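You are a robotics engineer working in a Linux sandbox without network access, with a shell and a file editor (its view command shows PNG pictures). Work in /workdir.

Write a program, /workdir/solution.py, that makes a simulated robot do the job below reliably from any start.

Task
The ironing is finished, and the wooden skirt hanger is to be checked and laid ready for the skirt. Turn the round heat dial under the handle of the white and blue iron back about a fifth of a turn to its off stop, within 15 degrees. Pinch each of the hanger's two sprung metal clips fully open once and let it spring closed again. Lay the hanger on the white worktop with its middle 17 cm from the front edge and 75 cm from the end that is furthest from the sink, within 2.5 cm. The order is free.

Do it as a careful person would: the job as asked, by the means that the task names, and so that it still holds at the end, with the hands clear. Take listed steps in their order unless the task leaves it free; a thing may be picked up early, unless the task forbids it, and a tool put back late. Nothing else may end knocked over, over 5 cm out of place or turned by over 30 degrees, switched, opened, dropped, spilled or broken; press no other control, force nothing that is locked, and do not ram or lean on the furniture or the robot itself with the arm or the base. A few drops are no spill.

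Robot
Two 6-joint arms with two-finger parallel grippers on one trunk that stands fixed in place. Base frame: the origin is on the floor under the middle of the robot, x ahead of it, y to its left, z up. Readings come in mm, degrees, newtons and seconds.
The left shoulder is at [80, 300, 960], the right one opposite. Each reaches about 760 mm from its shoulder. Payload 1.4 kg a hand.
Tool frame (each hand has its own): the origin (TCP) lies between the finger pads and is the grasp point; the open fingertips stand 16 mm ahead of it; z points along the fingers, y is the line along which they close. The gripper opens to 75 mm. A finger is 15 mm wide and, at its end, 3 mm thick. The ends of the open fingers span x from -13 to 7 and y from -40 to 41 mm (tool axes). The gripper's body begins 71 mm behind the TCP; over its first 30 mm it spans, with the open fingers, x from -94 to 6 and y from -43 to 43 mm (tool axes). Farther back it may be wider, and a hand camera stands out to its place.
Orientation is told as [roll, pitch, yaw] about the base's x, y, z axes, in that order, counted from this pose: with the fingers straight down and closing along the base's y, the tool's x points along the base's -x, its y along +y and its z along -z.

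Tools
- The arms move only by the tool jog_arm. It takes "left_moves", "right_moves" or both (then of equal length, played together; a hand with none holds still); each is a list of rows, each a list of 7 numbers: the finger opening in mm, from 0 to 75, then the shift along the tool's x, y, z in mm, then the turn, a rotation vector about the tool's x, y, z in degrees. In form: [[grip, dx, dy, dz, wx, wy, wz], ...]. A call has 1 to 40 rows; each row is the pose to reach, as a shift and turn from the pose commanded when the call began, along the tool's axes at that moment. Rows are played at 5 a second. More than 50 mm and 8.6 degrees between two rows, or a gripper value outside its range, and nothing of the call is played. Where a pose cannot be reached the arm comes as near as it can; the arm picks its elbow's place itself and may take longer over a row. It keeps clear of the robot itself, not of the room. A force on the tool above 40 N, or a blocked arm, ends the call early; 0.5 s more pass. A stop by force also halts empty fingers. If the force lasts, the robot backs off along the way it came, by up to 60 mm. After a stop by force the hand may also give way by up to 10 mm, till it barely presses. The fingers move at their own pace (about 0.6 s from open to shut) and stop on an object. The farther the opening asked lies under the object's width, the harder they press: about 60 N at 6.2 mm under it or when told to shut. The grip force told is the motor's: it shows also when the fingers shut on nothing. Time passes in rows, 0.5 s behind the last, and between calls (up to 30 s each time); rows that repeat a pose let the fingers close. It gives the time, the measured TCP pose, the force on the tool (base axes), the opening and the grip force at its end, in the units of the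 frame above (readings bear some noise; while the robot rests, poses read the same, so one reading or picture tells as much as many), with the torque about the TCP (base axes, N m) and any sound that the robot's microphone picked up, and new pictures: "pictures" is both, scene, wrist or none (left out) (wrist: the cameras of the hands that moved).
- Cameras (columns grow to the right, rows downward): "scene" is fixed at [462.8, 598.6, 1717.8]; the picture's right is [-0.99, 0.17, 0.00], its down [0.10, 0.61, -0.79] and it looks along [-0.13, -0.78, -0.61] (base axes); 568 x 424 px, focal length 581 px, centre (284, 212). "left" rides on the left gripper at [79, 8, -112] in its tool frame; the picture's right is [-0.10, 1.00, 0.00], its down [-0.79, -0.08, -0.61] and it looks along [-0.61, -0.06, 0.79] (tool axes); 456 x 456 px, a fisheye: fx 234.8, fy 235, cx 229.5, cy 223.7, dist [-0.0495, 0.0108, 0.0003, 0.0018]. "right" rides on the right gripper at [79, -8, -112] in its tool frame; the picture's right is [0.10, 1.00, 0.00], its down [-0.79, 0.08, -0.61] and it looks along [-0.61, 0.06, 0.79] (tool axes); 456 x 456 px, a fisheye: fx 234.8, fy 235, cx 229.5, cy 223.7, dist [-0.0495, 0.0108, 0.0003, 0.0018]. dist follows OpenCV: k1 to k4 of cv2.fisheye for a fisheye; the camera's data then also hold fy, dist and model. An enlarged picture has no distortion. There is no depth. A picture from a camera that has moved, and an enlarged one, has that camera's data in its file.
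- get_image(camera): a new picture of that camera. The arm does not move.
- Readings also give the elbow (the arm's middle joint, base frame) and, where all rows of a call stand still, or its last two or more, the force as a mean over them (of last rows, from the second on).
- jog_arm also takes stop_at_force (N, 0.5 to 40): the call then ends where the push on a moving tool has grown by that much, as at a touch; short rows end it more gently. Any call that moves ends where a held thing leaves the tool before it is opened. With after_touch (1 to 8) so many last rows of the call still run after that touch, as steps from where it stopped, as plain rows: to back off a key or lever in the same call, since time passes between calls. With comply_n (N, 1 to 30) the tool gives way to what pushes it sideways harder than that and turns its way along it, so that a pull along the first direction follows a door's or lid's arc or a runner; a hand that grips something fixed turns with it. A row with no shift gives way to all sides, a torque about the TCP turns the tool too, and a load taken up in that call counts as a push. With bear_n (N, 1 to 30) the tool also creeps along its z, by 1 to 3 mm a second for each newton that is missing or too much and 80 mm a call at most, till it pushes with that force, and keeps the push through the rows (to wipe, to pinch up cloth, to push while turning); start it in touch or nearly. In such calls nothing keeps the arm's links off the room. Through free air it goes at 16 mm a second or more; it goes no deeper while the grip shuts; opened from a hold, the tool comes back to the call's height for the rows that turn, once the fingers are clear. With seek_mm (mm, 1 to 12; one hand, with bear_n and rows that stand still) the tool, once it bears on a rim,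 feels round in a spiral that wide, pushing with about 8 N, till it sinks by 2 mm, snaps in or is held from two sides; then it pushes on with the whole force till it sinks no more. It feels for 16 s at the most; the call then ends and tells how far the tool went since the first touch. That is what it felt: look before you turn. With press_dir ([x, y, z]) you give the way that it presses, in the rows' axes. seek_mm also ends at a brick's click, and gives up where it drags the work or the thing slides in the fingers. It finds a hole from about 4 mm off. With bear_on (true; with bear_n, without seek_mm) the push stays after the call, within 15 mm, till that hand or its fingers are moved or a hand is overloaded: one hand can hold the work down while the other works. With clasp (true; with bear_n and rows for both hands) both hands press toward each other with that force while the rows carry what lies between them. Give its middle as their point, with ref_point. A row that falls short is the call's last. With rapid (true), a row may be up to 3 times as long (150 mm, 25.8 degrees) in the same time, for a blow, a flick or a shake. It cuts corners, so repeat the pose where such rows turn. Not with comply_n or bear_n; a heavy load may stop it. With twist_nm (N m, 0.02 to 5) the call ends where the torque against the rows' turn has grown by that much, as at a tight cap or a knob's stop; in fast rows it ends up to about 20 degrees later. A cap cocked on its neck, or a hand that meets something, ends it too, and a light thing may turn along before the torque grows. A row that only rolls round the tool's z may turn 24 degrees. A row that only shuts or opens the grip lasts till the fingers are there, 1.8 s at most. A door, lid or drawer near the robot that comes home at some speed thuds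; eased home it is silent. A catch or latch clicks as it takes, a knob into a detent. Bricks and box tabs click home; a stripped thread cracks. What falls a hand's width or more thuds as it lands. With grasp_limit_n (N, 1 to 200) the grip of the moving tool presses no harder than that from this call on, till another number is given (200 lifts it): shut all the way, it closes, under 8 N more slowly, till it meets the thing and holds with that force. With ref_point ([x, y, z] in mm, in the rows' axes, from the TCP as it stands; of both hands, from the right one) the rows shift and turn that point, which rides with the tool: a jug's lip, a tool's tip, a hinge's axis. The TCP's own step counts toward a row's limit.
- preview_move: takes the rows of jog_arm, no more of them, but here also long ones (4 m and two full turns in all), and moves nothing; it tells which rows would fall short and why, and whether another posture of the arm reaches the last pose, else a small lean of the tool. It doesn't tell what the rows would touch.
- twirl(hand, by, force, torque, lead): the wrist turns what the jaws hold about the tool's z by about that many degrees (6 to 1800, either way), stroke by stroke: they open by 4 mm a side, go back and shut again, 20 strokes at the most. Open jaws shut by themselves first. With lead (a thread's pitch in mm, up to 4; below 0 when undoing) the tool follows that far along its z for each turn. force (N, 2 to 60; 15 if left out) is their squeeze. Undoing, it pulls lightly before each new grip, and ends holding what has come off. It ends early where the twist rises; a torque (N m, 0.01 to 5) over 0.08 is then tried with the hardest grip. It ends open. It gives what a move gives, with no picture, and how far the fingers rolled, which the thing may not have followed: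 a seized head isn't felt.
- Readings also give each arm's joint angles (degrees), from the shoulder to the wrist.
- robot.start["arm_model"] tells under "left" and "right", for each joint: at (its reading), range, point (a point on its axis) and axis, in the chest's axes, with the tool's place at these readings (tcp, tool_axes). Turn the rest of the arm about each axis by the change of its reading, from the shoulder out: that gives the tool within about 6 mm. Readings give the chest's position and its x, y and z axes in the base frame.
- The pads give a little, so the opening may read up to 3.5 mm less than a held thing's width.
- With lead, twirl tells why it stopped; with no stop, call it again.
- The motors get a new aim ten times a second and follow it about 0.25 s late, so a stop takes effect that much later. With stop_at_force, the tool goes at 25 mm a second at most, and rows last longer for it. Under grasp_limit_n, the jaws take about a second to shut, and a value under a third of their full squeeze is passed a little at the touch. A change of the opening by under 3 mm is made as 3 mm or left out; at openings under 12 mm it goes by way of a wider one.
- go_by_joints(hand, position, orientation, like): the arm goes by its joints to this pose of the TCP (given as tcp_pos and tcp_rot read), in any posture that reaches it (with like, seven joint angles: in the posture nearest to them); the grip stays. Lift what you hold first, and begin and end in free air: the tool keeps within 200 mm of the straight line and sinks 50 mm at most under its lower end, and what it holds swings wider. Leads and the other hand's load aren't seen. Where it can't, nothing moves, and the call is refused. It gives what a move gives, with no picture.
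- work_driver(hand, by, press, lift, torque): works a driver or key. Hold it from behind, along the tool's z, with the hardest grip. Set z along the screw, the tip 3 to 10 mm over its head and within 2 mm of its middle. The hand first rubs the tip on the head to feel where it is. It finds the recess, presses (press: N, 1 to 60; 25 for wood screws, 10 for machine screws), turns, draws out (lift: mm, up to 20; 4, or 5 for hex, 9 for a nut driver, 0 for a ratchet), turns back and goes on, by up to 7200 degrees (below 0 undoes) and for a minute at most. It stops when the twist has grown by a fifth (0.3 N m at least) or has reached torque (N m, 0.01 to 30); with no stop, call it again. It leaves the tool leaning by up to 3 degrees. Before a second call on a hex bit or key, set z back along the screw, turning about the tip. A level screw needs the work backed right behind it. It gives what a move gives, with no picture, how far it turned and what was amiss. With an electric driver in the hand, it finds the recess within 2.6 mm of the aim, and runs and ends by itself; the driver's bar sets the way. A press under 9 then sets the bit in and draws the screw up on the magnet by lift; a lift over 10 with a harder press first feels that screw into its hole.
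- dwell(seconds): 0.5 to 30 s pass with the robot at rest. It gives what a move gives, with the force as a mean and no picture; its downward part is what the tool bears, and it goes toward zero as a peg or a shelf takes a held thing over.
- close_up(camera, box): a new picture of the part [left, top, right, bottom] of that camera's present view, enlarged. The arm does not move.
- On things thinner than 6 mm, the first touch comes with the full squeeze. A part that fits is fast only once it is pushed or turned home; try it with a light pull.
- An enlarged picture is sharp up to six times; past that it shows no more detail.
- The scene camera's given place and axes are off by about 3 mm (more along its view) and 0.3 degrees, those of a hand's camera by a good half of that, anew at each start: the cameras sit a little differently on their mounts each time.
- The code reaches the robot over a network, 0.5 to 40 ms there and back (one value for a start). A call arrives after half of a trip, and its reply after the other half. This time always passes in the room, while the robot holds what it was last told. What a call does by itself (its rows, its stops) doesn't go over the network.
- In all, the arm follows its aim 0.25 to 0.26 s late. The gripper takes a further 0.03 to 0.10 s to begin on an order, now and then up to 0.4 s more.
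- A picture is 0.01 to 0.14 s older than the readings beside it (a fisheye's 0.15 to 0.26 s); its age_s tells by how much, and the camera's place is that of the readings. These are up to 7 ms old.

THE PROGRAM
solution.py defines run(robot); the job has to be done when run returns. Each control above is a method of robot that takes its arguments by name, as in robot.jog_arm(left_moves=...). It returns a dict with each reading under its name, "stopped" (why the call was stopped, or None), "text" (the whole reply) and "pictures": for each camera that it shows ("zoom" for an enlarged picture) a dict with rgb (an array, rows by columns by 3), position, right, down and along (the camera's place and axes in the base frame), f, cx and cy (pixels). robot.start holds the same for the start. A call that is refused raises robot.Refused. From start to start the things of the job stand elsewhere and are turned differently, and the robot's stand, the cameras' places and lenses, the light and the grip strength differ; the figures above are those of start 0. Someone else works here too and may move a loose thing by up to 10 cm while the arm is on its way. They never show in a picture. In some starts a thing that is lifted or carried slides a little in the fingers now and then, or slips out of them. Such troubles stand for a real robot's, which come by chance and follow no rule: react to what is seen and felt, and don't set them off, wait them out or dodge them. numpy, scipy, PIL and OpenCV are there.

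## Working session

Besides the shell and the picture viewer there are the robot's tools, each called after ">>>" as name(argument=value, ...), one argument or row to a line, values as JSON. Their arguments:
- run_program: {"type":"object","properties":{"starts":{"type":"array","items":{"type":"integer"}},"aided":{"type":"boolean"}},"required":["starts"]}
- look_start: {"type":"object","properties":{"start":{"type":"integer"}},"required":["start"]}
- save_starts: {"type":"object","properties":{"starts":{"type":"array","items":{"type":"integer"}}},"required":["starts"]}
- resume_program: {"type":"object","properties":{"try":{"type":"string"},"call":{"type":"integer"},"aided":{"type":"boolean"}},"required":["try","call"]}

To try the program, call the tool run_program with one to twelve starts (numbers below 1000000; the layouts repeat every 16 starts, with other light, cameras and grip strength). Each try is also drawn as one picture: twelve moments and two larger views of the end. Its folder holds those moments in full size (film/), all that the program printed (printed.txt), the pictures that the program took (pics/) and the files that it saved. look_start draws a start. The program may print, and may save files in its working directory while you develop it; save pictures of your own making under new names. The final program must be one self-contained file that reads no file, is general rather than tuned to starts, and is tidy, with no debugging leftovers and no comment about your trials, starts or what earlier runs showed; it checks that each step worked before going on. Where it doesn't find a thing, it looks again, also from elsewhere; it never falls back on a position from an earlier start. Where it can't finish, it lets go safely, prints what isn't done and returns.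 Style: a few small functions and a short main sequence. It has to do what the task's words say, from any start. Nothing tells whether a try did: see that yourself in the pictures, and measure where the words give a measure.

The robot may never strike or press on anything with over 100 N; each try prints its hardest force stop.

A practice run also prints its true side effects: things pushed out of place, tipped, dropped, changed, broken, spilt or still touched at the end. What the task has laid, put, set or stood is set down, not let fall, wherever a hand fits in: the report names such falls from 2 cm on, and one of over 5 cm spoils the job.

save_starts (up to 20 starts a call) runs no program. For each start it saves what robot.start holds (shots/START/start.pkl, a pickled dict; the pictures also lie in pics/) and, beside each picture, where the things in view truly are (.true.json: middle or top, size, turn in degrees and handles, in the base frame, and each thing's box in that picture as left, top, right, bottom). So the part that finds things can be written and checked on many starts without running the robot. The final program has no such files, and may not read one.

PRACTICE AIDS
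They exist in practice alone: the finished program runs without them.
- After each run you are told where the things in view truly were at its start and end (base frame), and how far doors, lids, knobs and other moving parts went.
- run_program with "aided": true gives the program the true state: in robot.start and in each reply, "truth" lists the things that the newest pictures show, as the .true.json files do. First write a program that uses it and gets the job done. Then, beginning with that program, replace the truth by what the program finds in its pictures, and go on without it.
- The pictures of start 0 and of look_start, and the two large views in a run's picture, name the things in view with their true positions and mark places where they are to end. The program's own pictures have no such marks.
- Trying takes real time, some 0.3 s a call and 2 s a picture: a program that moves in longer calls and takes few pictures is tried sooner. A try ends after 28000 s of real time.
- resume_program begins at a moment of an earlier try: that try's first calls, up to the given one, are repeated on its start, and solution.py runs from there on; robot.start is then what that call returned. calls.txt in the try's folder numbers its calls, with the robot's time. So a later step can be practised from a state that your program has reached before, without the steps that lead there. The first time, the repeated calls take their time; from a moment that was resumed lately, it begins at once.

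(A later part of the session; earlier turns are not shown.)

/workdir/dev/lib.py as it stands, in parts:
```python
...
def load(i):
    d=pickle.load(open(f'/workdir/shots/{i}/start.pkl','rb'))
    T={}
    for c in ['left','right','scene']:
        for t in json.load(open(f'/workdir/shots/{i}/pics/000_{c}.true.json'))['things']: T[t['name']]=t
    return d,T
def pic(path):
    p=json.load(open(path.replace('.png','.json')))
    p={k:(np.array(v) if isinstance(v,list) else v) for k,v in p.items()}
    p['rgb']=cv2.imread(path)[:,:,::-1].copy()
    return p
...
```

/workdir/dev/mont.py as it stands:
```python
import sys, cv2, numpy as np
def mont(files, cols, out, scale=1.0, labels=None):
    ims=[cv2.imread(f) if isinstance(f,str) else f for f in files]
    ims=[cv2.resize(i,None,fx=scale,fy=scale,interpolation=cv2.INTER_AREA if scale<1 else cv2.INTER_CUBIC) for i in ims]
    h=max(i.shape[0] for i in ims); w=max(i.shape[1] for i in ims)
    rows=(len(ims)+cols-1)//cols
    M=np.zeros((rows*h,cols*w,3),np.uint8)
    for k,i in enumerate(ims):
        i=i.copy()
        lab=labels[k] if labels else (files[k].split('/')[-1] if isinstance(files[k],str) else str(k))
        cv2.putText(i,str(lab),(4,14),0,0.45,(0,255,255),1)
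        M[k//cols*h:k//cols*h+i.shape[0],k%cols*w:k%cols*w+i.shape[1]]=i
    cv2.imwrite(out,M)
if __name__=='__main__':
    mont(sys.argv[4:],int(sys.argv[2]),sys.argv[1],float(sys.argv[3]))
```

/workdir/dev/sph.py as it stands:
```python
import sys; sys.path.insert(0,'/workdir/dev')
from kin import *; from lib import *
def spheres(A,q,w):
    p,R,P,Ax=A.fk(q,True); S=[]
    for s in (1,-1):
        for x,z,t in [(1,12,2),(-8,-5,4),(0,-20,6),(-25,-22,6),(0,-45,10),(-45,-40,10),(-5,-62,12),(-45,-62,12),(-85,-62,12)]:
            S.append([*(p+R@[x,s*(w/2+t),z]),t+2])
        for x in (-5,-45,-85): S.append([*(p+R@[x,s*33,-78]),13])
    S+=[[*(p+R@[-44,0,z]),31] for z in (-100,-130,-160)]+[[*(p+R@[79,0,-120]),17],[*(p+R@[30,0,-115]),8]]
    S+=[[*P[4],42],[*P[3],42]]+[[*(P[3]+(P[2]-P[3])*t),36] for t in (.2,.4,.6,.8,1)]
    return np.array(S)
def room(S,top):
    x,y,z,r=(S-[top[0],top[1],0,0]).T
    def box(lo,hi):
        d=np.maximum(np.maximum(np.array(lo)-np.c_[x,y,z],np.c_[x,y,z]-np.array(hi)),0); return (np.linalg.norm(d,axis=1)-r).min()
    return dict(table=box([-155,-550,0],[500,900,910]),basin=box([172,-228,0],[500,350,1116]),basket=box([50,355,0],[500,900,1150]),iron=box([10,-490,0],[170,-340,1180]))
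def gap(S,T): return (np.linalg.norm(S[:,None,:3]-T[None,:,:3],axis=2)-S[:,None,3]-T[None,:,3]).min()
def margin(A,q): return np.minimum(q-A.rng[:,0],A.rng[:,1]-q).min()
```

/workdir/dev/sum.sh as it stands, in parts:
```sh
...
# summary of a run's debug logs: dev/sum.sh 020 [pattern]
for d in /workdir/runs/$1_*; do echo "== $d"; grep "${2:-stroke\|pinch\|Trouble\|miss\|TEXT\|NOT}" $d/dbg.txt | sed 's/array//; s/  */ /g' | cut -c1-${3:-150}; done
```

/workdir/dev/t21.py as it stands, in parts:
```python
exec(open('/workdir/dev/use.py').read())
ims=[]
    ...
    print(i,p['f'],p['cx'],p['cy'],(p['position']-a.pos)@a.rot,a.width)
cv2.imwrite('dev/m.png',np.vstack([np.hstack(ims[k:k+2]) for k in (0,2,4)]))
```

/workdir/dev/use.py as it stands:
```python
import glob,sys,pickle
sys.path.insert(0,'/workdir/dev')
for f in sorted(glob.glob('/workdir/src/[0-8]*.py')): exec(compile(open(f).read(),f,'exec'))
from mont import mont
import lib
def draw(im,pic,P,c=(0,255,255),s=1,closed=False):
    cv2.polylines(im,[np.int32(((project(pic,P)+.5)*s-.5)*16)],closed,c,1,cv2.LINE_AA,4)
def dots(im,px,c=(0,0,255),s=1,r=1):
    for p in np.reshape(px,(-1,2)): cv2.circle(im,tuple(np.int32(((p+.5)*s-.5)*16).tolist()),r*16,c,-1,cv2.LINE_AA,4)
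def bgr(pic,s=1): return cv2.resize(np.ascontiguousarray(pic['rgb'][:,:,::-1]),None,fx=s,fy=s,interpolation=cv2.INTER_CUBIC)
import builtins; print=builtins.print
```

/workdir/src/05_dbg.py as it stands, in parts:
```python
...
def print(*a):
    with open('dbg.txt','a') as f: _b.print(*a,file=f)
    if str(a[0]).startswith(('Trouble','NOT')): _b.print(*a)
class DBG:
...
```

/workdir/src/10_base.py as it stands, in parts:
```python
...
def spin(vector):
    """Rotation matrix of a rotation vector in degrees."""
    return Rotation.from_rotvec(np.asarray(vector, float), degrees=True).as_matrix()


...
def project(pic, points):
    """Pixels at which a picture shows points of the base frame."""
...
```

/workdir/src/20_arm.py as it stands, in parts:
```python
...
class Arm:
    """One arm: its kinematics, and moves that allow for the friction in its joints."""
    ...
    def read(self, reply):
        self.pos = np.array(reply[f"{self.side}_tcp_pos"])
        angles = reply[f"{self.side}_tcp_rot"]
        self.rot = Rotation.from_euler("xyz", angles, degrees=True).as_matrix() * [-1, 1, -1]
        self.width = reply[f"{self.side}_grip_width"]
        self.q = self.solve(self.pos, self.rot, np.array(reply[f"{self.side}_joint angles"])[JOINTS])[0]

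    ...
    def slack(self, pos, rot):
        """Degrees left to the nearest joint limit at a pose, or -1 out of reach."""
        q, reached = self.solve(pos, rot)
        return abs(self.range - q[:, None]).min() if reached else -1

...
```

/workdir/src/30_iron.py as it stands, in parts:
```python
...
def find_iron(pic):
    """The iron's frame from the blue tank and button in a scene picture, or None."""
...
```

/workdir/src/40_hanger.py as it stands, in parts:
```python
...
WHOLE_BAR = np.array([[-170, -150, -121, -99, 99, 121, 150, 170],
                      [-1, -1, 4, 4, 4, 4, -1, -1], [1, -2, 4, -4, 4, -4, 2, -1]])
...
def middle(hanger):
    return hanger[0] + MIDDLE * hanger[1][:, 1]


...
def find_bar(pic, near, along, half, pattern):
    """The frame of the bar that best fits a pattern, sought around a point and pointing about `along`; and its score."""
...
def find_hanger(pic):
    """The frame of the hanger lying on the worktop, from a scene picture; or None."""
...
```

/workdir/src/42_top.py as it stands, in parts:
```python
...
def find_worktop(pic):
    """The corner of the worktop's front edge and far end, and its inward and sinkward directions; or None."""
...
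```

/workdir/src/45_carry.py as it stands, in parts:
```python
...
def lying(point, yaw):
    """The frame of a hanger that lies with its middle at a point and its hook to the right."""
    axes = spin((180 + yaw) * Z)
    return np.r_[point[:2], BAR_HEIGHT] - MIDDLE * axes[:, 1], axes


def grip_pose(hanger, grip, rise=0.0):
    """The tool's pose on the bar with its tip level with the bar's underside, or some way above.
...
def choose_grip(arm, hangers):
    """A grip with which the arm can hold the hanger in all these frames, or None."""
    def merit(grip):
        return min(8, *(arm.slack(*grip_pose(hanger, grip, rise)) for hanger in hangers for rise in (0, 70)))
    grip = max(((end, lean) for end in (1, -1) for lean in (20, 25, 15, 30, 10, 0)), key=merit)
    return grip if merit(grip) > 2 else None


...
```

```bash
cd /workdir && cat > /tmp/a.py <<'E'
exec(open('/workdir/dev/use.py').read())
import glob,json
ims=[]
for d in sorted(glob.glob('runs/02[023]_*')):
    f=sorted(glob.glob(d+'/pics/*scene.png'))[-1]; p=lib.pic(f)
    DBG.scores.clear()
    sc,bar=find_bar(p, 500 * X - 100 * Y, X, (480, 360), WHOLE_BAR)
    print(d,round(sc),DBG.scores,bar and bar[0].round())
    im=bgr(p)[224:,84:484].copy(); cv2.putText(im,d[5:],(2,12),0,.45,(0,0,255)); ims.append(im)
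while len(ims)%3: ims.append(ims[0]*0)
cv2.imwrite('dev/m.png',np.vstack([np.hstack(ims[i:i+3]) for i in range(0,len(ims),3)]))
E
python3 /tmp/a.py
```

```text
runs/020_start0 138 [138, 98, 52] [489.  47. 916.]
runs/020_start15 153 [81, 153, 50] [478. 218. 916.]
runs/020_start2 141 [141, 62, 28] [483. 211. 916.]
runs/020_start4 171 [171, 49] [528. 146. 916.]
runs/022_start35 160 [160] [537.  93. 916.]
runs/022_start37 173 [173, 52] [541. 105. 916.]
runs/022_start38 171 [59, 171, 48, 61, 90] [492.  73. 916.]
runs/022_start39 165 [165, 50, 95] [485.  48. 916.]
runs/022_start40 169 [76, 169, 52] [481.  43. 916.]
runs/022_start41 166 [62, 166, 61, 102] [483. 119. 916.]
runs/023_start42 175 [65, 175, 77, 50, 62] [489.  96. 916.]
runs/023_start43 176 [69, 176, 85, 56] [482.  55. 916.]
runs/023_start44 81 [77, 56, 81, 44] [502. 113. 916.]
runs/023_start45 174 [75, 174, 56, 63, 49, 37] [492.  97. 916.]
runs/023_start46 171 [67, 171, 68] [483.   6. 916.]
```

View /workdir/dev/m.png

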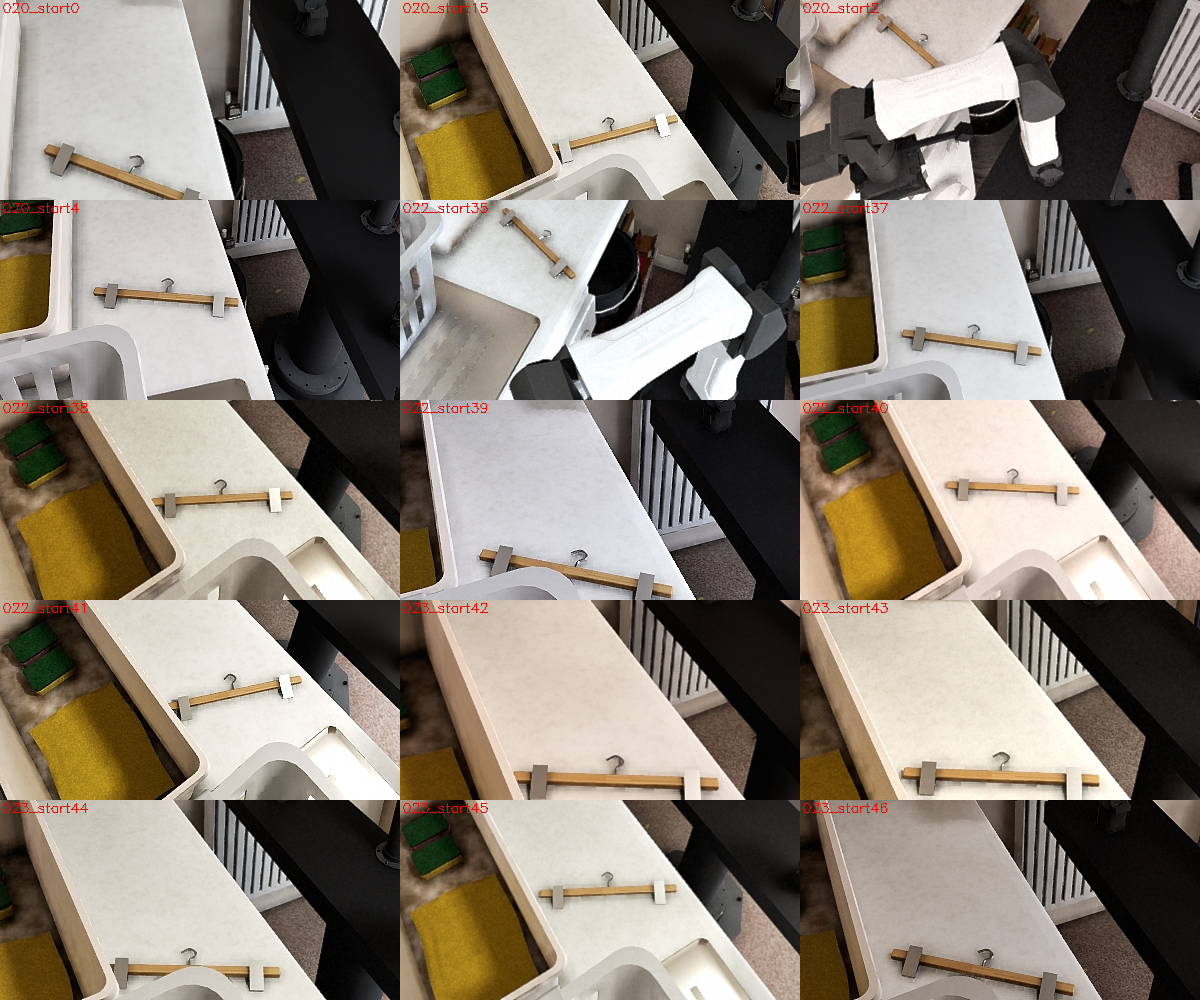

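```bash
cd /workdir && for s in 022_start37 023_start42 023_start44 023_start45 022_start38 022_start41; do echo == $s; grep '^nib\|^read\|^stroke' runs/$s/dbg.txt | sed 's/  */ /g' | cut -c1-130; done
```

```text
== 022_start37
nib [-104.7 34.1 51.4] dial [ 624. -517. 1021.] werr [-0. 3. -0.] ang 69.6 n 62 res 1.0 
nib [-56.1 33.5 13.1] dial [ 623. -518. 1022.] werr [-0. 4. -1.] ang 69.4 n 66 res 0.3 
nib [-12.2 -8.5 9.2] dial [ 627. -518. 1019.] werr [-1. 3. -0.] ang 70.0 n 35 res 0.4 
nib [ -9.4 -16.5 3. ] dial [ 629. -516. 1020.] werr [-1. 3. -0.] ang 71.0 n 35 res 0.7 
read [-16.7 -0.2 3.2] lag [-1.6 -8.2 -0. ]
nib [-16.3 1.5 4.9] dial [ 625. -518. 1021.] werr [-1. 4. -0.] ang 69.6 n 43 res 0.5 
read [-0.5 -2.8 0.5] lag [-2.1 -7.1 0.7]
nib [ 0. -3.2 -1.6] dial [ 623. -517. 1021.] werr [-2. 4. -1.] ang 68.5 n 34 res 1.5 
read [-0.2 -1.2 -0.3] lag [ 0.1 -6.8 -1.1]
nib [ 1.9 -0.5 -0.6] dial [ 624. -515. 1020.] werr [-1. 4. -1.] ang 68.5 n 35 res 1.2 
stroke end [-20.6 -25.5 2.3] lag [ 0.9 8. -0.1] F [0.3 1.1 1.2]
nib [-50.5 37. 12.6] dial [ 624. -515. 1022.] werr [-0. 4. -1.] ang 69.4 n 65 res 0.3 
read [-18.5 3.6 2.2] lag [-3.2 -6.9 -0.4]
nib [-21.9 4.5 3.5] dial [ 624. -519. 1021.] werr [-1. 4. -0.] ang 69.4 n 48 res 0.4 
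read [ 0.3 -1.1 -0.6] lag [-1.6 -6.4 -0.4]
nib [ 1.4 -0.3 -1.8] dial [ 624. -518. 1020.] werr [-1. 4. -1.] ang 68.6 n 37 res 0.8 
read [-0.4 0.8 -1.3] lag [ 0.2 -5.7 -2.4]
nib [ 2.4 0.9 -1.2] dial [ 625. -515. 1020.] werr [-1. 4. -0.] ang 68.5 n 36 res 1.0 
stroke end [-22.2 -40.3 3. ] lag [-0.3 8. 0.8] F [-1.2 0.8 -0.3]
nib [-52.3 35.9 12.7] dial [ 625. -515. 1022.] werr [-0. 4. -0.] ang 67.3 n 60 res 0.6 
read [-18.3 3.5 3.5] lag [-2.6 -7.2 0.1]
nib [-21.2 5.2 4.2] dial [ 624. -518. 1021.] werr [-1. 4. -0.] ang 67.0 n 49 res 0.6 
read [ 0.1 -1.4 -0. ] lag [-1.4 -6.7 -0. ]
nib [ 1.2 -1. -1.2] dial [ 624. -517. 1020.] werr [-1. 4. -1.] ang 66.2 n 35 res 1.1 
stroke end [-20.1 -38.7 1.9] lag [2.9 9.4 0.8] F [-0.4 1.2 -0.2]
nib [-55.4 36.3 13.4] dial [ 625. -515. 1022.] werr [-0. 4. 0.] ang 37.4 n 66 res 0.4 
read [-18.2 2.5 3.2] lag [-2.9 -9. 0.4]
nib [-20.8 3.6 3.9] dial [ 625. -518. 1021.] werr [-1. 4. -0.] ang 37.7 n 52 res 0.6 
read [-0.4 -1.2 0.2] lag [-2.3 -7.8 0.4]
nib [ 0.3 -0.1 0.4] dial [ 626. -518. 1020.] werr [-1. 4. -0.] ang 37.9 n 32 res 0.7 
stroke end [-18.7 -1.8 4.1] lag [ 8.5 56.5 2.1] F [2. 9.4 6.3]
nib [-53.1 38.6 13.1] dial [ 625. -516. 1021.] werr [-0. 4. 0.] ang -2.1 n 67 res 0.3 
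== 023_start42
nib [-105.5 39.5 47.9] dial [ 584. -524. 1012.] werr [2. 2. 0.] ang 70.0 n 70 res 0.7 
nib [-56.7 35.8 13.1] dial [ 584. -526. 1013.] werr [2. 2. 1.] ang 69.9 n 66 res 0.5 
nib [-12.3 -9.5 8.2] dial [ 584. -526. 1013.] werr [1. 1. 1.] ang 70.6 n 34 res 0.2 
nib [ -8.5 -15.6 4.9] dial [ 586. -526. 1013.] werr [0. 1. 1.] ang 69.8 n 31 res 0.2 
read [-17.5 3. 4.2] lag [-2.3 -6. 0.6]
nib [-17.1 2.7 4.4] dial [ 584. -526. 1013.] werr [1. 2. 1.] ang 69.8 n 41 res 0.6 
read [-0.1 -0.4 -1. ] lag [-2. -5.1 -0.2]
nib [ 0.3 -0.9 -2.9] dial [ 582. -525. 1013.] werr [0. 2. 1.] ang 68.6 n 34 res 1.0 
read [-1.1 -1. -1.6] lag [-0.7 -5.9 -2.1]
nib [ 1.3 -1.5 -2. ] dial [ 583. -523. 1014.] werr [0. 2. 1.] ang 68.5 n 32 res 2.0 
read [ 0.7 -0.9 -0.6] lag [ 0.7 -6. -1.7]
nib [ 1.2 -1.4 -1.4] dial [ 582. -522. 1014.] werr [0. 1. 0.] ang 68.3 n 32 res 2.5 
stroke end [-18.3 -29. 6.7] lag [ 0.1 5.7 -0.5] F [-0.6 2.3 1.2]
nib [-49.8 35.5 11.8] dial [ 585. -523. 1013.] werr [2. 2. 1.] ang 69.6 n 64 res 0.4 
read [-17.5 4.1 4.1] lag [-1.9 -7.1 0.8]
nib [-20.6 4. 4.2] dial [ 584. -526. 1013.] werr [1. 2. 1.] ang 69.5 n 46 res 0.7 
read [-0.9 0.9 -0.1] lag [-2.4 -4.6 0.1]
nib [-0.3 0.2 -1.3] dial [ 583. -525. 1014.] werr [0. 2. 1.] ang 68.7 n 36 res 0.7 
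stroke end [-13.8 1. 6.2] lag [ 3.8 48.3 0.3] F [0.5 8.8 4.1]
nib [-54.3 34.9 13.7] dial [ 585. -523. 1013.] werr [2. 2. 1.] ang -2.1 n 67 res 0.5 
== 023_start44
nib [-110.5 37. 49.3] dial [ 574. -521. 1015.] werr [ 2. 1. -0.] ang 69.8 n 71 res 0.7 
nib [-57.7 35.5 13.3] dial [ 574. -523. 1017.] werr [ 2. 1. -0.] ang 69.6 n 69 res 0.3 
nib [-13. -9.3 8.3] dial [ 574. -523. 1017.] werr [0. 0. 0.] ang 70.5 n 34 res 0.3 
nib [-11.7 -14.1 0.4] dial [ 575. -523. 1017.] werr [0. 0. 0.] ang 70.9 n 36 res 0.8 
read [-17.7 5.4 1.8] lag [-2.7 -5.8 -1.1]
nib [-17.6 5.2 3. ] dial [ 575. -524. 1018.] werr [1. 1. 0.] ang 69.6 n 50 res 0.8 
read [-0.3 -0.9 0.1] lag [-2.7 -5.4 -0.2]
nib [ 0.3 -1.8 -2.5] dial [ 573. -523. 1019.] werr [ 0. 1. -0.] ang 68.6 n 36 res 1.4 
read [-1.2 -0.2 -1.5] lag [-1.2 -5.3 -2.7]
nib [ 1.1 0.3 -0.7] dial [ 574. -521. 1018.] werr [0. 1. 0.] ang 68.9 n 35 res 1.1 
stroke end [-16.8 -27.4 3.1] lag [ 0.8 7. -0.6] F [-0.3 1.8 1.5]
nib [-51.1 33.6 12.6] dial [ 575. -520. 1017.] werr [ 2. 1. -0.] ang 69.2 n 69 res 0.4 
read [-17.2 5.6 3. ] lag [-2.6 -6.4 -0.4]
nib [-20.4 5.4 3.6] dial [ 574. -524. 1018.] werr [1. 1. 0.] ang 69.3 n 52 res 0.8 
read [-0.2 1.4 -0.1] lag [-2.7 -4.3 -0.6]
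nib [ 0.4 0.9 -0.9] dial [ 574. -523. 1018.] werr [0. 1. 0.] ang 68.8 n 38 res 0.9 
stroke end [-13.7 -1.7 2.5] lag [ 3.2 45.8 -0.7] F [0.2 8.8 5.1]
nib [-52.7 35.1 13.8] dial [ 575. -520. 1017.] werr [2. 1. 0.] ang -2.4 n 69 res 0.5 
== 023_start45
nib [-104.6 32.2 36.1] dial [ 574. -520. 1016.] werr [ 3. -2. -1.] ang 70.2 n 72 res 0.6 
nib [-55.8 34.9 13.9] dial [ 575. -521. 1018.] werr [ 2. -2. -1.] ang 69.6 n 64 res 0.5 
nib [-12.5 -9.2 9.2] dial [ 574. -523. 1018.] werr [ 1. -2. -0.] ang 70.1 n 34 res 0.2 
nib [ -9.3 -17.6 2. ] dial [ 575. -523. 1018.] werr [ 1. -2. 0.] ang 70.4 n 34 res 0.3 
read [-16.6 4.1 2.8] lag [-1.5 -6.9 -0.2]
nib [-16.5 3.1 4.2] dial [ 576. -522. 1020.] werr [ 2. -2. -0.] ang 69.7 n 49 res 0.6 
read [-0.4 -1.2 0.1] lag [-2.3 -6.6 0.4]
nib [ 0.1 -2.6 -2.3] dial [ 574. -521. 1021.] werr [ 1. -2. -1.] ang 68.4 n 36 res 1.5 
read [-0.8 -0.4 -1.3] lag [-0.4 -6.2 -1.8]
nib [ 1.9 0. -0.5] dial [ 576. -519. 1020.] werr [ 1. -2. -0.] ang 68.5 n 38 res 1.4 
stroke end [-16.4 -29.3 6.6] lag [-0. 5. -0.6] F [1.5 3.2 4.8]
nib [-52.4 36.3 11.5] dial [ 576. -518. 1018.] werr [ 2. -2. -0.] ang 69.6 n 65 res 0.5 
read [-16.7 6.6 2.7] lag [-1.9 -6.1 0. ]
nib [-19.9 5.2 4.7] dial [ 576. -522. 1019.] werr [ 2. -2. 0.] ang 69.6 n 50 res 0.5 
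read [0.4 2.1 0.5] lag [-1.9 -4. 0.5]
nib [1. 1.7 0.1] dial [ 576. -522. 1020.] werr [ 1. -2. -0.] ang 69.0 n 41 res 0.6 
stroke end [-13.8 -2.5 4.3] lag [ 1. 46. -2.8] F [-0.1 9.3 2.8]
nib [-55.4 33.7 12. ] dial [ 576. -519. 1018.] werr [ 2. -2. -0.] ang -2.3 n 69 res 0.4 
== 022_start38
nib [-120.6 27.3 47.7] dial [ 572. -569. 1024.] werr [ 0. 2. -0.] ang 70.4 n 64 res 1.5 
nib [-54.2 37.7 12.8] dial [ 571. -569. 1023.] werr [0. 3. 0.] ang 70.0 n 64 res 1.0 
nib [-12.4 -8.9 8. ] dial [ 573. -569. 1022.] werr [-1. 3. 1.] ang 70.8 n 33 res 0.6 
nib [ -9.8 -16. 2.2] dial [ 575. -569. 1022.] werr [-1. 3. 1.] ang 69.8 n 34 res 0.4 
read [-16.2 1.9 3.1] lag [-1.1 -9.4 0.5]
nib [-15.9 2.5 4.3] dial [ 573. -570. 1023.] werr [-1. 3. 1.] ang 70.1 n 41 res 1.0 
read [-0.2 1.8 -0.8] lag [-1.3 7.3 -0.4]
nib [-0.1 3. -1. ] dial [ 572. -570. 1022.] werr [-1. 3. 1.] ang 69.4 n 37 res 0.9 
stroke end [-17.5 2.5 1.7] lag [ 3. 36.1 -1.2] F [-0.3 6.8 2.1]
nib [-51.7 31.3 12.3] dial [ 573. -567. 1024.] werr [-0. 3. 1.] ang -2.4 n 66 res 0.9 
== 022_start41
nib [-108.6 37.1 61.6] dial [ 577. -517. 1016.] werr [ 0. 5. -1.] ang 70.0 n 59 res 1.1 
nib [-55.1 36.2 13.5] dial [ 578. -516. 1017.] werr [-0. 5. -1.] ang 70.0 n 64 res 0.4 
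nib [-11.5 -7.5 10.2] dial [ 583. -515. 1014.] werr [-1. 5. -1.] ang 70.6 n 34 res 0.3 
nib [ -8.4 -15.9 4.3] dial [ 585. -515. 1014.] werr [-1. 5. -0.] ang 71.4 n 35 res 0.7 
read [-17.3 0.7 3.7] lag [-2.8 -6.5 -0.2]
nib [-16.6 4.2 5.6] dial [ 580. -517. 1014.] werr [-0. 5. -1.] ang 70.2 n 47 res 0.5 
read [-0.5 0.9 -0.3] lag [-2.8 -2.7 -0.2]
nib [ 0.2 1.6 -0.7] dial [ 580. -516. 1013.] werr [-1. 5. -1.] ang 68.9 n 40 res 0.5 
stroke end [-16.2 1.8 3.8] lag [ 3.7 35.4 1.6] F [-0.5 5.8 1.6]
nib [-50.3 34.1 13.4] dial [ 580. -514. 1017.] werr [ 0. 5. -1.] ang -2.3 n 66 res 0.3 
```

```bash
cd /workdir && grep -rh "short\|reach" runs/*/printed.txt runs/*/dbg.txt | sort | uniq -c | sort -rn | head -8 | cut -c1-330; cat dev/t17.py | head -30; cat > /tmp/a.py <<'E'
exec(open('/workdir/dev/use.py').read())
class R: pass
r=R(); r.start=lib.load(0)[0]
L,Rt=Arm(r,'left'),Arm(r,'right')
for tx,ty in ((530,-100),(480,-200),(480,0)):
    gp=np.array([tx+2,ty+200,910.]); x,y,_=gp-L.points[0]; goal=lying(gp,np.degrees(np.arctan2(y,x)))
    level=lying([tx-61,-40],-30); held=level[0]+44*Z,level[1]@spin(50*X); over=lying([tx-61,-40],-10)
    print(tx,ty,'cols x-tx',list(range(-120,101,40)))
    for y in range(ty-320,ty+320,50):
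        row=''
        for yaw in (0,-30):
            for x in range(tx-120,tx+101,40):
                h=lying([x,y],yaw)
                row+='L' if choose_grip(L,[h,level,held,goal]) else 'r' if choose_grip(Rt,[h,over]) else '.'
            row+='   '
        print('%5d'%(y-ty),row)
E
time python3 /tmp/a.py
```

```text
      2 a pose is out of the right arm's reach
      1 Trouble in the step 'turn the iron's dial off': a pose is out of the right arm's reach
      1 None time_s: 102.0 ['time_s: 102.0', 'left hand out of reach, approached as far as the arm can: row 17 (row 17: joint 4, 6 at its end (1 is at the shoulder); short by 3.0 mm and 8.0 degrees)', "left joints allow a turn about the tool's z of: [0.0, -250.0]", 'chest position: [-0.1, 0.0, 960.0]', 'chest axes: [[1.0, 0.0, 0
      1 <run_path>.Trouble: a pose is out of the right arm's reach
      1     raise Trouble(f"a pose is out of the {self.side} arm's reach")
exec(open('/workdir/dev/use.py').read())
import sph,kin,types
def iron_spheres(D,F):
    S=[[0,y,54.5,16] for y in range(-70,71,10)]+[[0,55,62,14],[0,85,30,20],[0,100,0,22]]+[[x,y,-30,22] for x in (-30,0,30) for y in range(-80,110,20)]+[[x,-90,z,15] for x in (-40,0,40) for z in (-30,0,30,55)]
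    S=np.array(S,float); return np.c_[D+S[:,:3]@F.T,S[:,3]]
d,T=lib.load(1); rb=types.SimpleNamespace(start=d); L,R=Arm(rb,'left'),Arm(rb,'right'); A={h:kin.Arm(d,h) for h in ('left','right')}
def legs(a,b): 
    v=[a,np.r_[a[0],FOLDED[1:]],np.r_[b[0],FOLDED[1:]],b]; return np.vstack([np.linspace(p,q,15) for p,q in zip(v,v[1:])])
def cl(side,path,top,w=50,other=None):
    I=iron_spheres(top+[95,-421,108],iron_axes(-110)); o=[]
    for q in path:
        S=sph.spheres(A[side],q,w); r=sph.room(S,top); o.append([r['table'],r['basin'],r['basket'],sph.gap(S,I),sph.gap(S,other) if other is not None else 0])
    return np.min(o,0).astype(int)
if __name__=='__main__':
  print('low start',cl('right',np.linspace(R.q,FOLDED,20),np.array([480,-200,910.]),75))
  for tx in (480,530):
   for y,yaw in ((-60,-30),(-20,-30),(20,-30),(60,-30),(-20,-20),(20,-20)):
    st=lying(np.array([tx-148+100,y]),yaw); hold=st[0]+44*Z,st[1]@spin(45*X); top0=np.array([tx,0,910.]); top2=np.array([tx,-200,910.])
    goals=[lying(np.array([tx+3,gy]),np.degrees(np.arctan2(gy-300,tx-57))) for gy in (0,200)]
    g=choose_grip(L,[st,hold]+goals); gr=[choose_grip(R,[lying(np.array(p),0),st]) for p in ((tx-40,-106),(tx,-281),(tx,-106),(tx+60,-200))]
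    if not g: print(tx,y,yaw,'no grip'); continue
    ql=L.goal(*grip_pose(hold,g)); SL=sph.spheres(A['left'],ql,15)
    sl=[round(R.slack(*pinch_pose(hold,c,b))) for c in (-1,1) for b in (-20,70)]
    print(tx,y,yaw,g,gr,sl,end=' ')
    if min(sl)>0:
        qs=[R.goal(*pinch_pose(hold,c,b)) for c,b in ((-1,70),(-1,0),(1,70),(1,0))]
        print('in',cl('right',legs(ASIDE['right'],qs[0]),top0,46,SL),'far',cl('right',np.linspace(qs[0],qs[1],5),top0,46,SL),'near',cl('right',np.linspace(qs[2],qs[3],5),top0,46,SL),'out',cl('right',legs(qs[2],FOLDED),top0,46,SL),'L',cl('left',legs(ASIDE['left'],L.goal(*grip_pose(st,g,70))),top2)[:3])
    else: print()
530 -100 cols x-tx [-120, -80, -40, 0, 40, 80]
 -320 rrrrrr   rrrrrr   
 -270 rrrrrr   rrrrrr   
 -220 rrrrrr   rrrrrr   
 -170 rrrrrr   rrrrrr   
 -120 rrrrrr   rrrrr.   
  -70 rrrrrr   rrrrr.   
  -20 rrrrr.   LLrr..   
   30 LLrrr.   LLL...   
   80 LLLr..   LLLL..   
  130 LLLL..   LLLLL.   
  180 LLLLL.   LLLLL.   
  230 LLLLLL   LLLLLL   
  280 LLLLLL   LLLLLL   
480 -200 cols x-tx [-120, -80, -40, 0, 40, 80]
 -320 rrrrrr   rrrrrr   
 -270 rrrrrr   rrrrrr   
 -220 rrrrrr   rrrrrr   
 -170 rrrrrr   rrrrrr   
 -120 rrrrrr   rrrrrr   
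  -70 rrrrrr   rrrrrr   
  -20 rrrrrr   rrrrrr   
   30 rrrrrr   Lrrrrr   
   80 Lrrrrr   LLLrr.   
  130 LLLrrr   LLLL..   
  180 LLLLL.   LLLLL.   
  230 LLLLLL   LLLLLL   
  280 LLLLLL   LLLLLL   
480 0 cols x-tx [-120, -80, -40, 0, 40, 80]
 -320 rrrrrr   rrrrrr   
 -270 rrrrrr   rrrrrr   
 -220 rrrrrr   rrrrrr   
 -170 rrrrrr   Lrrrrr   
 -120 Lrrrrr   LLLrr.   
  -70 LLLrrr   LLLL..   
  -20 LLLLL.   LLLLL.   
   30 LLLLLL   LLLLLL   
   80 LLLLLL   LLLLLL   
  130 LLLLLL   LLLLLL   
  180 LLLLLL   LLLLLL   
  230 LLLLLL   LLLLLL   
  280 LLLLLL   LLLLLL   
real	3m44.578s
user	3m43.625s
sys	0m0.080s
```

```bash
cd /workdir && cat > /tmp/a.py <<'E'
exec(open('/workdir/dev/use.py').read())
class R: pass
r=R(); r.start=lib.load(0)[0]
L,Rt=Arm(r,'left'),Arm(r,'right')
def ok(arm,hs,lean,at):
    global GRIP_AT
    GRIP_AT=at
    return all(arm.slack(*grip_pose(h,(1,lean),rise))>2 for h in hs for rise in (70,0))
tx,ty=530,-100
over=lying([tx-61,-40],-10)
for y in range(-200,130,40):
    row=''
    for yaw in (10,-10,-30,-45):
        for x in range(tx-40,tx+61,20):
            h=lying([x,y],yaw); c='.'
            for ch,arm,lean,at in (('r',Rt,30,38),('l',L,30,38),('a',Rt,30,72),('A',L,30,72),('b',Rt,38,72),('B',L,38,72)):
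                if ok(arm,[h,over],lean,at): c=ch; break
            row+=c
        row+='   '
    print('%5d'%y,row)
E
time python3 /tmp/a.py
```

```text
 -200 rrrrrr   rrrrrr   rrrrrr   rrrab.   
 -160 rrrrrr   rrrrrr   rrrrra   rrb...   
 -120 rrrrrr   rrrrrr   rrrabb   AABB..   
  -80 rrrrrr   rrrraa   rrAbBB   lAABB.   
  -40 rrrrra   rrrabb   lllAAB   lllABB   
    0 rrraab   rlllAB   llllAA   llllAB   
   40 rlllAb   lllllA   lllllA   lllllA   
   80 lllllA   llllll   llllll   lllllA   
  120 llllll   llllll   llllll   llllll   
real	0m2.535s
user	0m2.591s
sys	0m0.084s
```

```bash
cd /workdir && cat > /tmp/a.py <<'E'
exec(open('/workdir/dev/use.py').read())
import glob,json
for s in list(range(200,240)):
    d,T=lib.load(s); p=d['pictures']['scene']
    top=np.array(T['white worktop'].get('top') or T['white worktop']['centre'])
    ir=find_iron(p); DBG.scores.clear(); h=find_hanger(p); w=find_worktop(p)
    o='%d '%s
    o+='iron %-16s %5s'%(ir and (ir[0]-top-[95,-421,108]).round(),ir and round(np.degrees(np.arctan2(ir[1][1,0],ir[1][0,0]))+110))
    o+=' hanger %-12s %s det %s'%(h and (middle(h)-T['skirt hanger']['centre'])[:2].round(),sorted(DBG.scores)[::-1][:2],np.round(DBG.detail,1))
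    o+=' top %s %s'%(w and (w[0]+141*w[1]+750*w[2]-top-[-10,200,0])[:2].round(),np.round(DBG.top,1))
    print(o)
E
time python3 /tmp/a.py
```

```text
200 iron [ 1. -5.  0.]       -3 hanger [1. 0.]      [177, 97] det [0.5 4.8] top [2. 1.] [18.2  1.8  3.5  1.3]
201 iron [-1. -1.  0.]       -1 hanger [-3.  1.]    [178, 64] det [0.4 4.9] top [-5.  3.] [22.9  1.2  4.2  2. ]
202 iron [7. 6. 0.]          -1 hanger [5. 9.]      [176, 79] det [0.6 6.4] top [ 4. 16.] [22.4  0.5  4.8  2. ]
203 iron [ 5. -9.  0.]        0 hanger [1. 0.]      [181, 51] det [0.5 6. ] top [-2. -1.] [15.4  0.5  4.6  2.1]
204 iron [-3. -5.  0.]        1 hanger [-5. -3.]    [172, 100] det [0.6 5.1] top [-8. -8.] [21.5  1.2  3.2  1.7]
205 iron [ 4. -8.  0.]       -3 hanger [ 5. -3.]    [179, 113] det [0.5 5.5] top [4. 2.] [21.9  1.1  4.2  1.6]
206 iron [ -7. -15.   0.]   -10 hanger [-3.  4.]    [176, 52] det [0.7 6.2] top [-3.  1.] [15.2 10.5  4.7  0.6]
207 iron [  2. -10.   0.]     0 hanger [ 1. -4.]    [167, 85] det [0.7 5.6] top [ -3. -54.] [12.6  0.7  2.6  2. ]
208 iron [ 11. -15.   0.]    -1 hanger [ 6. -9.]    [171, 72] det [0.5 4.3] top [ 1. -8.] [21.7  0.5  3.7  1.7]
209 iron [ -9. -38.   0.]    -2 hanger [-10. -22.]  [130, 56] det [0.9 6.9] top [-11. -34.] [15.8  3.   5.4  2.4]
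210 iron [ 3. -6.  0.]        3 hanger [ 3. -4.]    [157, 81] det [0.4 4.3] top None [13.1  0.9  1.2  1.1]
211 iron [6. 9. 0.]           1 hanger [5. 7.]      [161, 74] det [0.4 4.7] top [ 1. 15.] [20.   0.7  4.3  2.3]
212 iron [6. 6. 0.]           0 hanger [4. 8.]      [168] det [0.4 4.4] top [-0. 12.] [11.1  0.9  3.9  1.8]
213 iron [-0.  1.  0.]        1 hanger [1. 4.]      [132, 92] det [0.5 5. ] top [ -3. -16.] [5.6 1.4 2.5 2.4]
214 iron [ 7. -4.  0.]       -1 hanger [6. 1.]      [184, 94] det [0.7 6.8] top [4. 1.] [20.   1.3  4.4  2. ]
215 iron [-0. 10.  0.]        0 hanger [-1. 11.]    [180, 93] det [0.5 6.6] top [-1. 14.] [13.7  6.   4.   1.4]
216 iron [ 3. -3.  0.]        4 hanger [2. 3.]      [168, 71] det [0.5 6.1] top None [3.2 1.8 3.9 1.6]
217 iron [  6. -16.   0.]    -1 hanger [ 5. -7.]    [177, 76] det [0.5 5.3] top [ 5. -8.] [16.4  0.6  3.   1.8]
218 iron [ 3. -2.  0.]       -5 hanger [2. 1.]      [178, 75] det [0.6 5.4] top [2. 4.] [21.5  0.7  3.9  1.5]
219 iron [1. 5. 0.]           2 hanger [0. 5.]      [165, 49] det [0.5 3.7] top [-0. 10.] [12.2  3.9  3.8  1.2]
220 iron [ 8. -6.  0.]        1 hanger [ 6. -2.]    [174, 84] det [0.6 6.2] top [2. 0.] [19.4  0.5  3.3  2.2]
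221 iron [-1.  7.  0.]        0 hanger [-4.  4.]    [179, 49] det [0.4 3.7] top [-7. 12.] [21.   1.6  5.1  1.3]
222 iron [ 3. -2.  0.]       -2 hanger [2. 8.]      [178, 62] det [0.6 6.6] top None [1.8 1.3 4.4 0.9]
223 iron [ 5. -5.  0.]        0 hanger [5. 1.]      [166, 43] det [0.6 5. ] top [-1. -3.] [11.8  0.6  2.8  2.5]
224 iron [-4. -9.  0.]       -3 hanger [-5. -4.]    [176, 43] det [0.5 6.5] top [-5.  4.] [18.2  0.5  4.   1.8]
225 iron [-2.  2.  0.]        0 hanger [-1.  6.]    [154, 69] det [0.7 5. ] top [-10. 161.] [11.3  0.8  6.6  6. ]
226 iron [ 4. -9.  0.]       -5 hanger [3. 1.]      [178, 86] det [0.8 8. ] top [1. 2.] [12.3 10.9  4.8  2. ]
227 iron [  4. -17.   0.]    -1 hanger [-0. -7.]    [177, 56] det [0.5 5.7] top [ -4. -10.] [14.3  0.6  4.4  2.3]
228 iron [ 3. -9.  0.]        2 hanger [ 1. -4.]    [170, 97] det [0.4 3.5] top [ -1. -10.] [9.2 1.3 3.3 2.2]
229 iron [4. 7. 0.]           0 hanger [ 5. 13.]    [129, 83] det [0.6 5.2] top [ 1. 14.] [10.6  2.   3.4  1. ]
230 iron [16.  6.  0.]        0 hanger [12.  6.]    [172, 94] det [0.7 4.2] top [10.  7.] [13.5  2.2  4.   0.9]
231 iron [10. 17.  0.]        3 hanger [ 5. 12.]    [164, 78] det [0.8 5.2] top [ 5. 20.] [12.4  4.6  3.7  1.4]
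232 iron [0. 2. 0.]           2 hanger [-1.  5.]    [174, 45] det [0.7 7.3] top [2. 4.] [4.5 1.9 3.4 1.1]
233 iron [ 2. -8.  0.]       -1 hanger [ 0. -1.]    [172, 94] det [0.6 6.8] top [-0. -2.] [18.8  1.7  4.8  2.1]
234 iron [6. 2. 0.]           0 hanger [5. 6.]      [177, 98] det [0.5 6.2] top [5. 7.] [15.1  1.   3.6  1.7]
235 iron [ -5. -13.   0.]    -6 hanger [-3.  4.]    [172] det [0.6 7.6] top [-1.  0.] [15.5 14.4  4.3  1.2]
236 iron [  4. -14.   0.]    -6 hanger [ 1. -8.]    [176, 82] det [0.5 4.3] top [ -1. -10.] [23.7  1.4  4.7  1.6]
237 iron [-2. -3.  0.]       -2 hanger [-3.  3.]    [177, 51] det [0.6 6. ] top [-4.  0.] [16.5  0.7  2.2  1.7]
238 iron [3. 6. 0.]          -4 hanger [ 3. 10.]    [177, 81] det [0.2 7.1] top [ 3. 15.] [16.  12.9  5.2  1. ]
239 iron [ -1. -15.   0.]    -9 hanger [3. 0.]      [159, 83] det [0.6 6.6] top [ -82. -192.] [11.6 11.   2.3  1.5]
real	0m4.475s
user	0m4.376s
sys	0m0.305s
```

```bash
cd /workdir && cat > /tmp/a.py <<'E'
exec(open('/workdir/dev/use.py').read())
ims=[]
for s in (207,209,210,213,216,222,225,239,226):
    d,T=lib.load(s); p=d['pictures']['scene']
    top=np.array(T['white worktop'].get('top') or T['white worktop']['centre'])
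    im=bgr(p).copy()
    dots(im,project(p,top+[[-138,-550,0],[-151,200,0],[-10,200,0]]),r=2)
    cv2.putText(im,str(s),(2,16),0,.6,(0,0,255),2); ims.append(im)
cv2.imwrite('dev/m.png',np.vstack([np.hstack(ims[i:i+3]) for i in range(0,len(ims),3)]))
E
python3 /tmp/a.py
```

```text
(no output)
```

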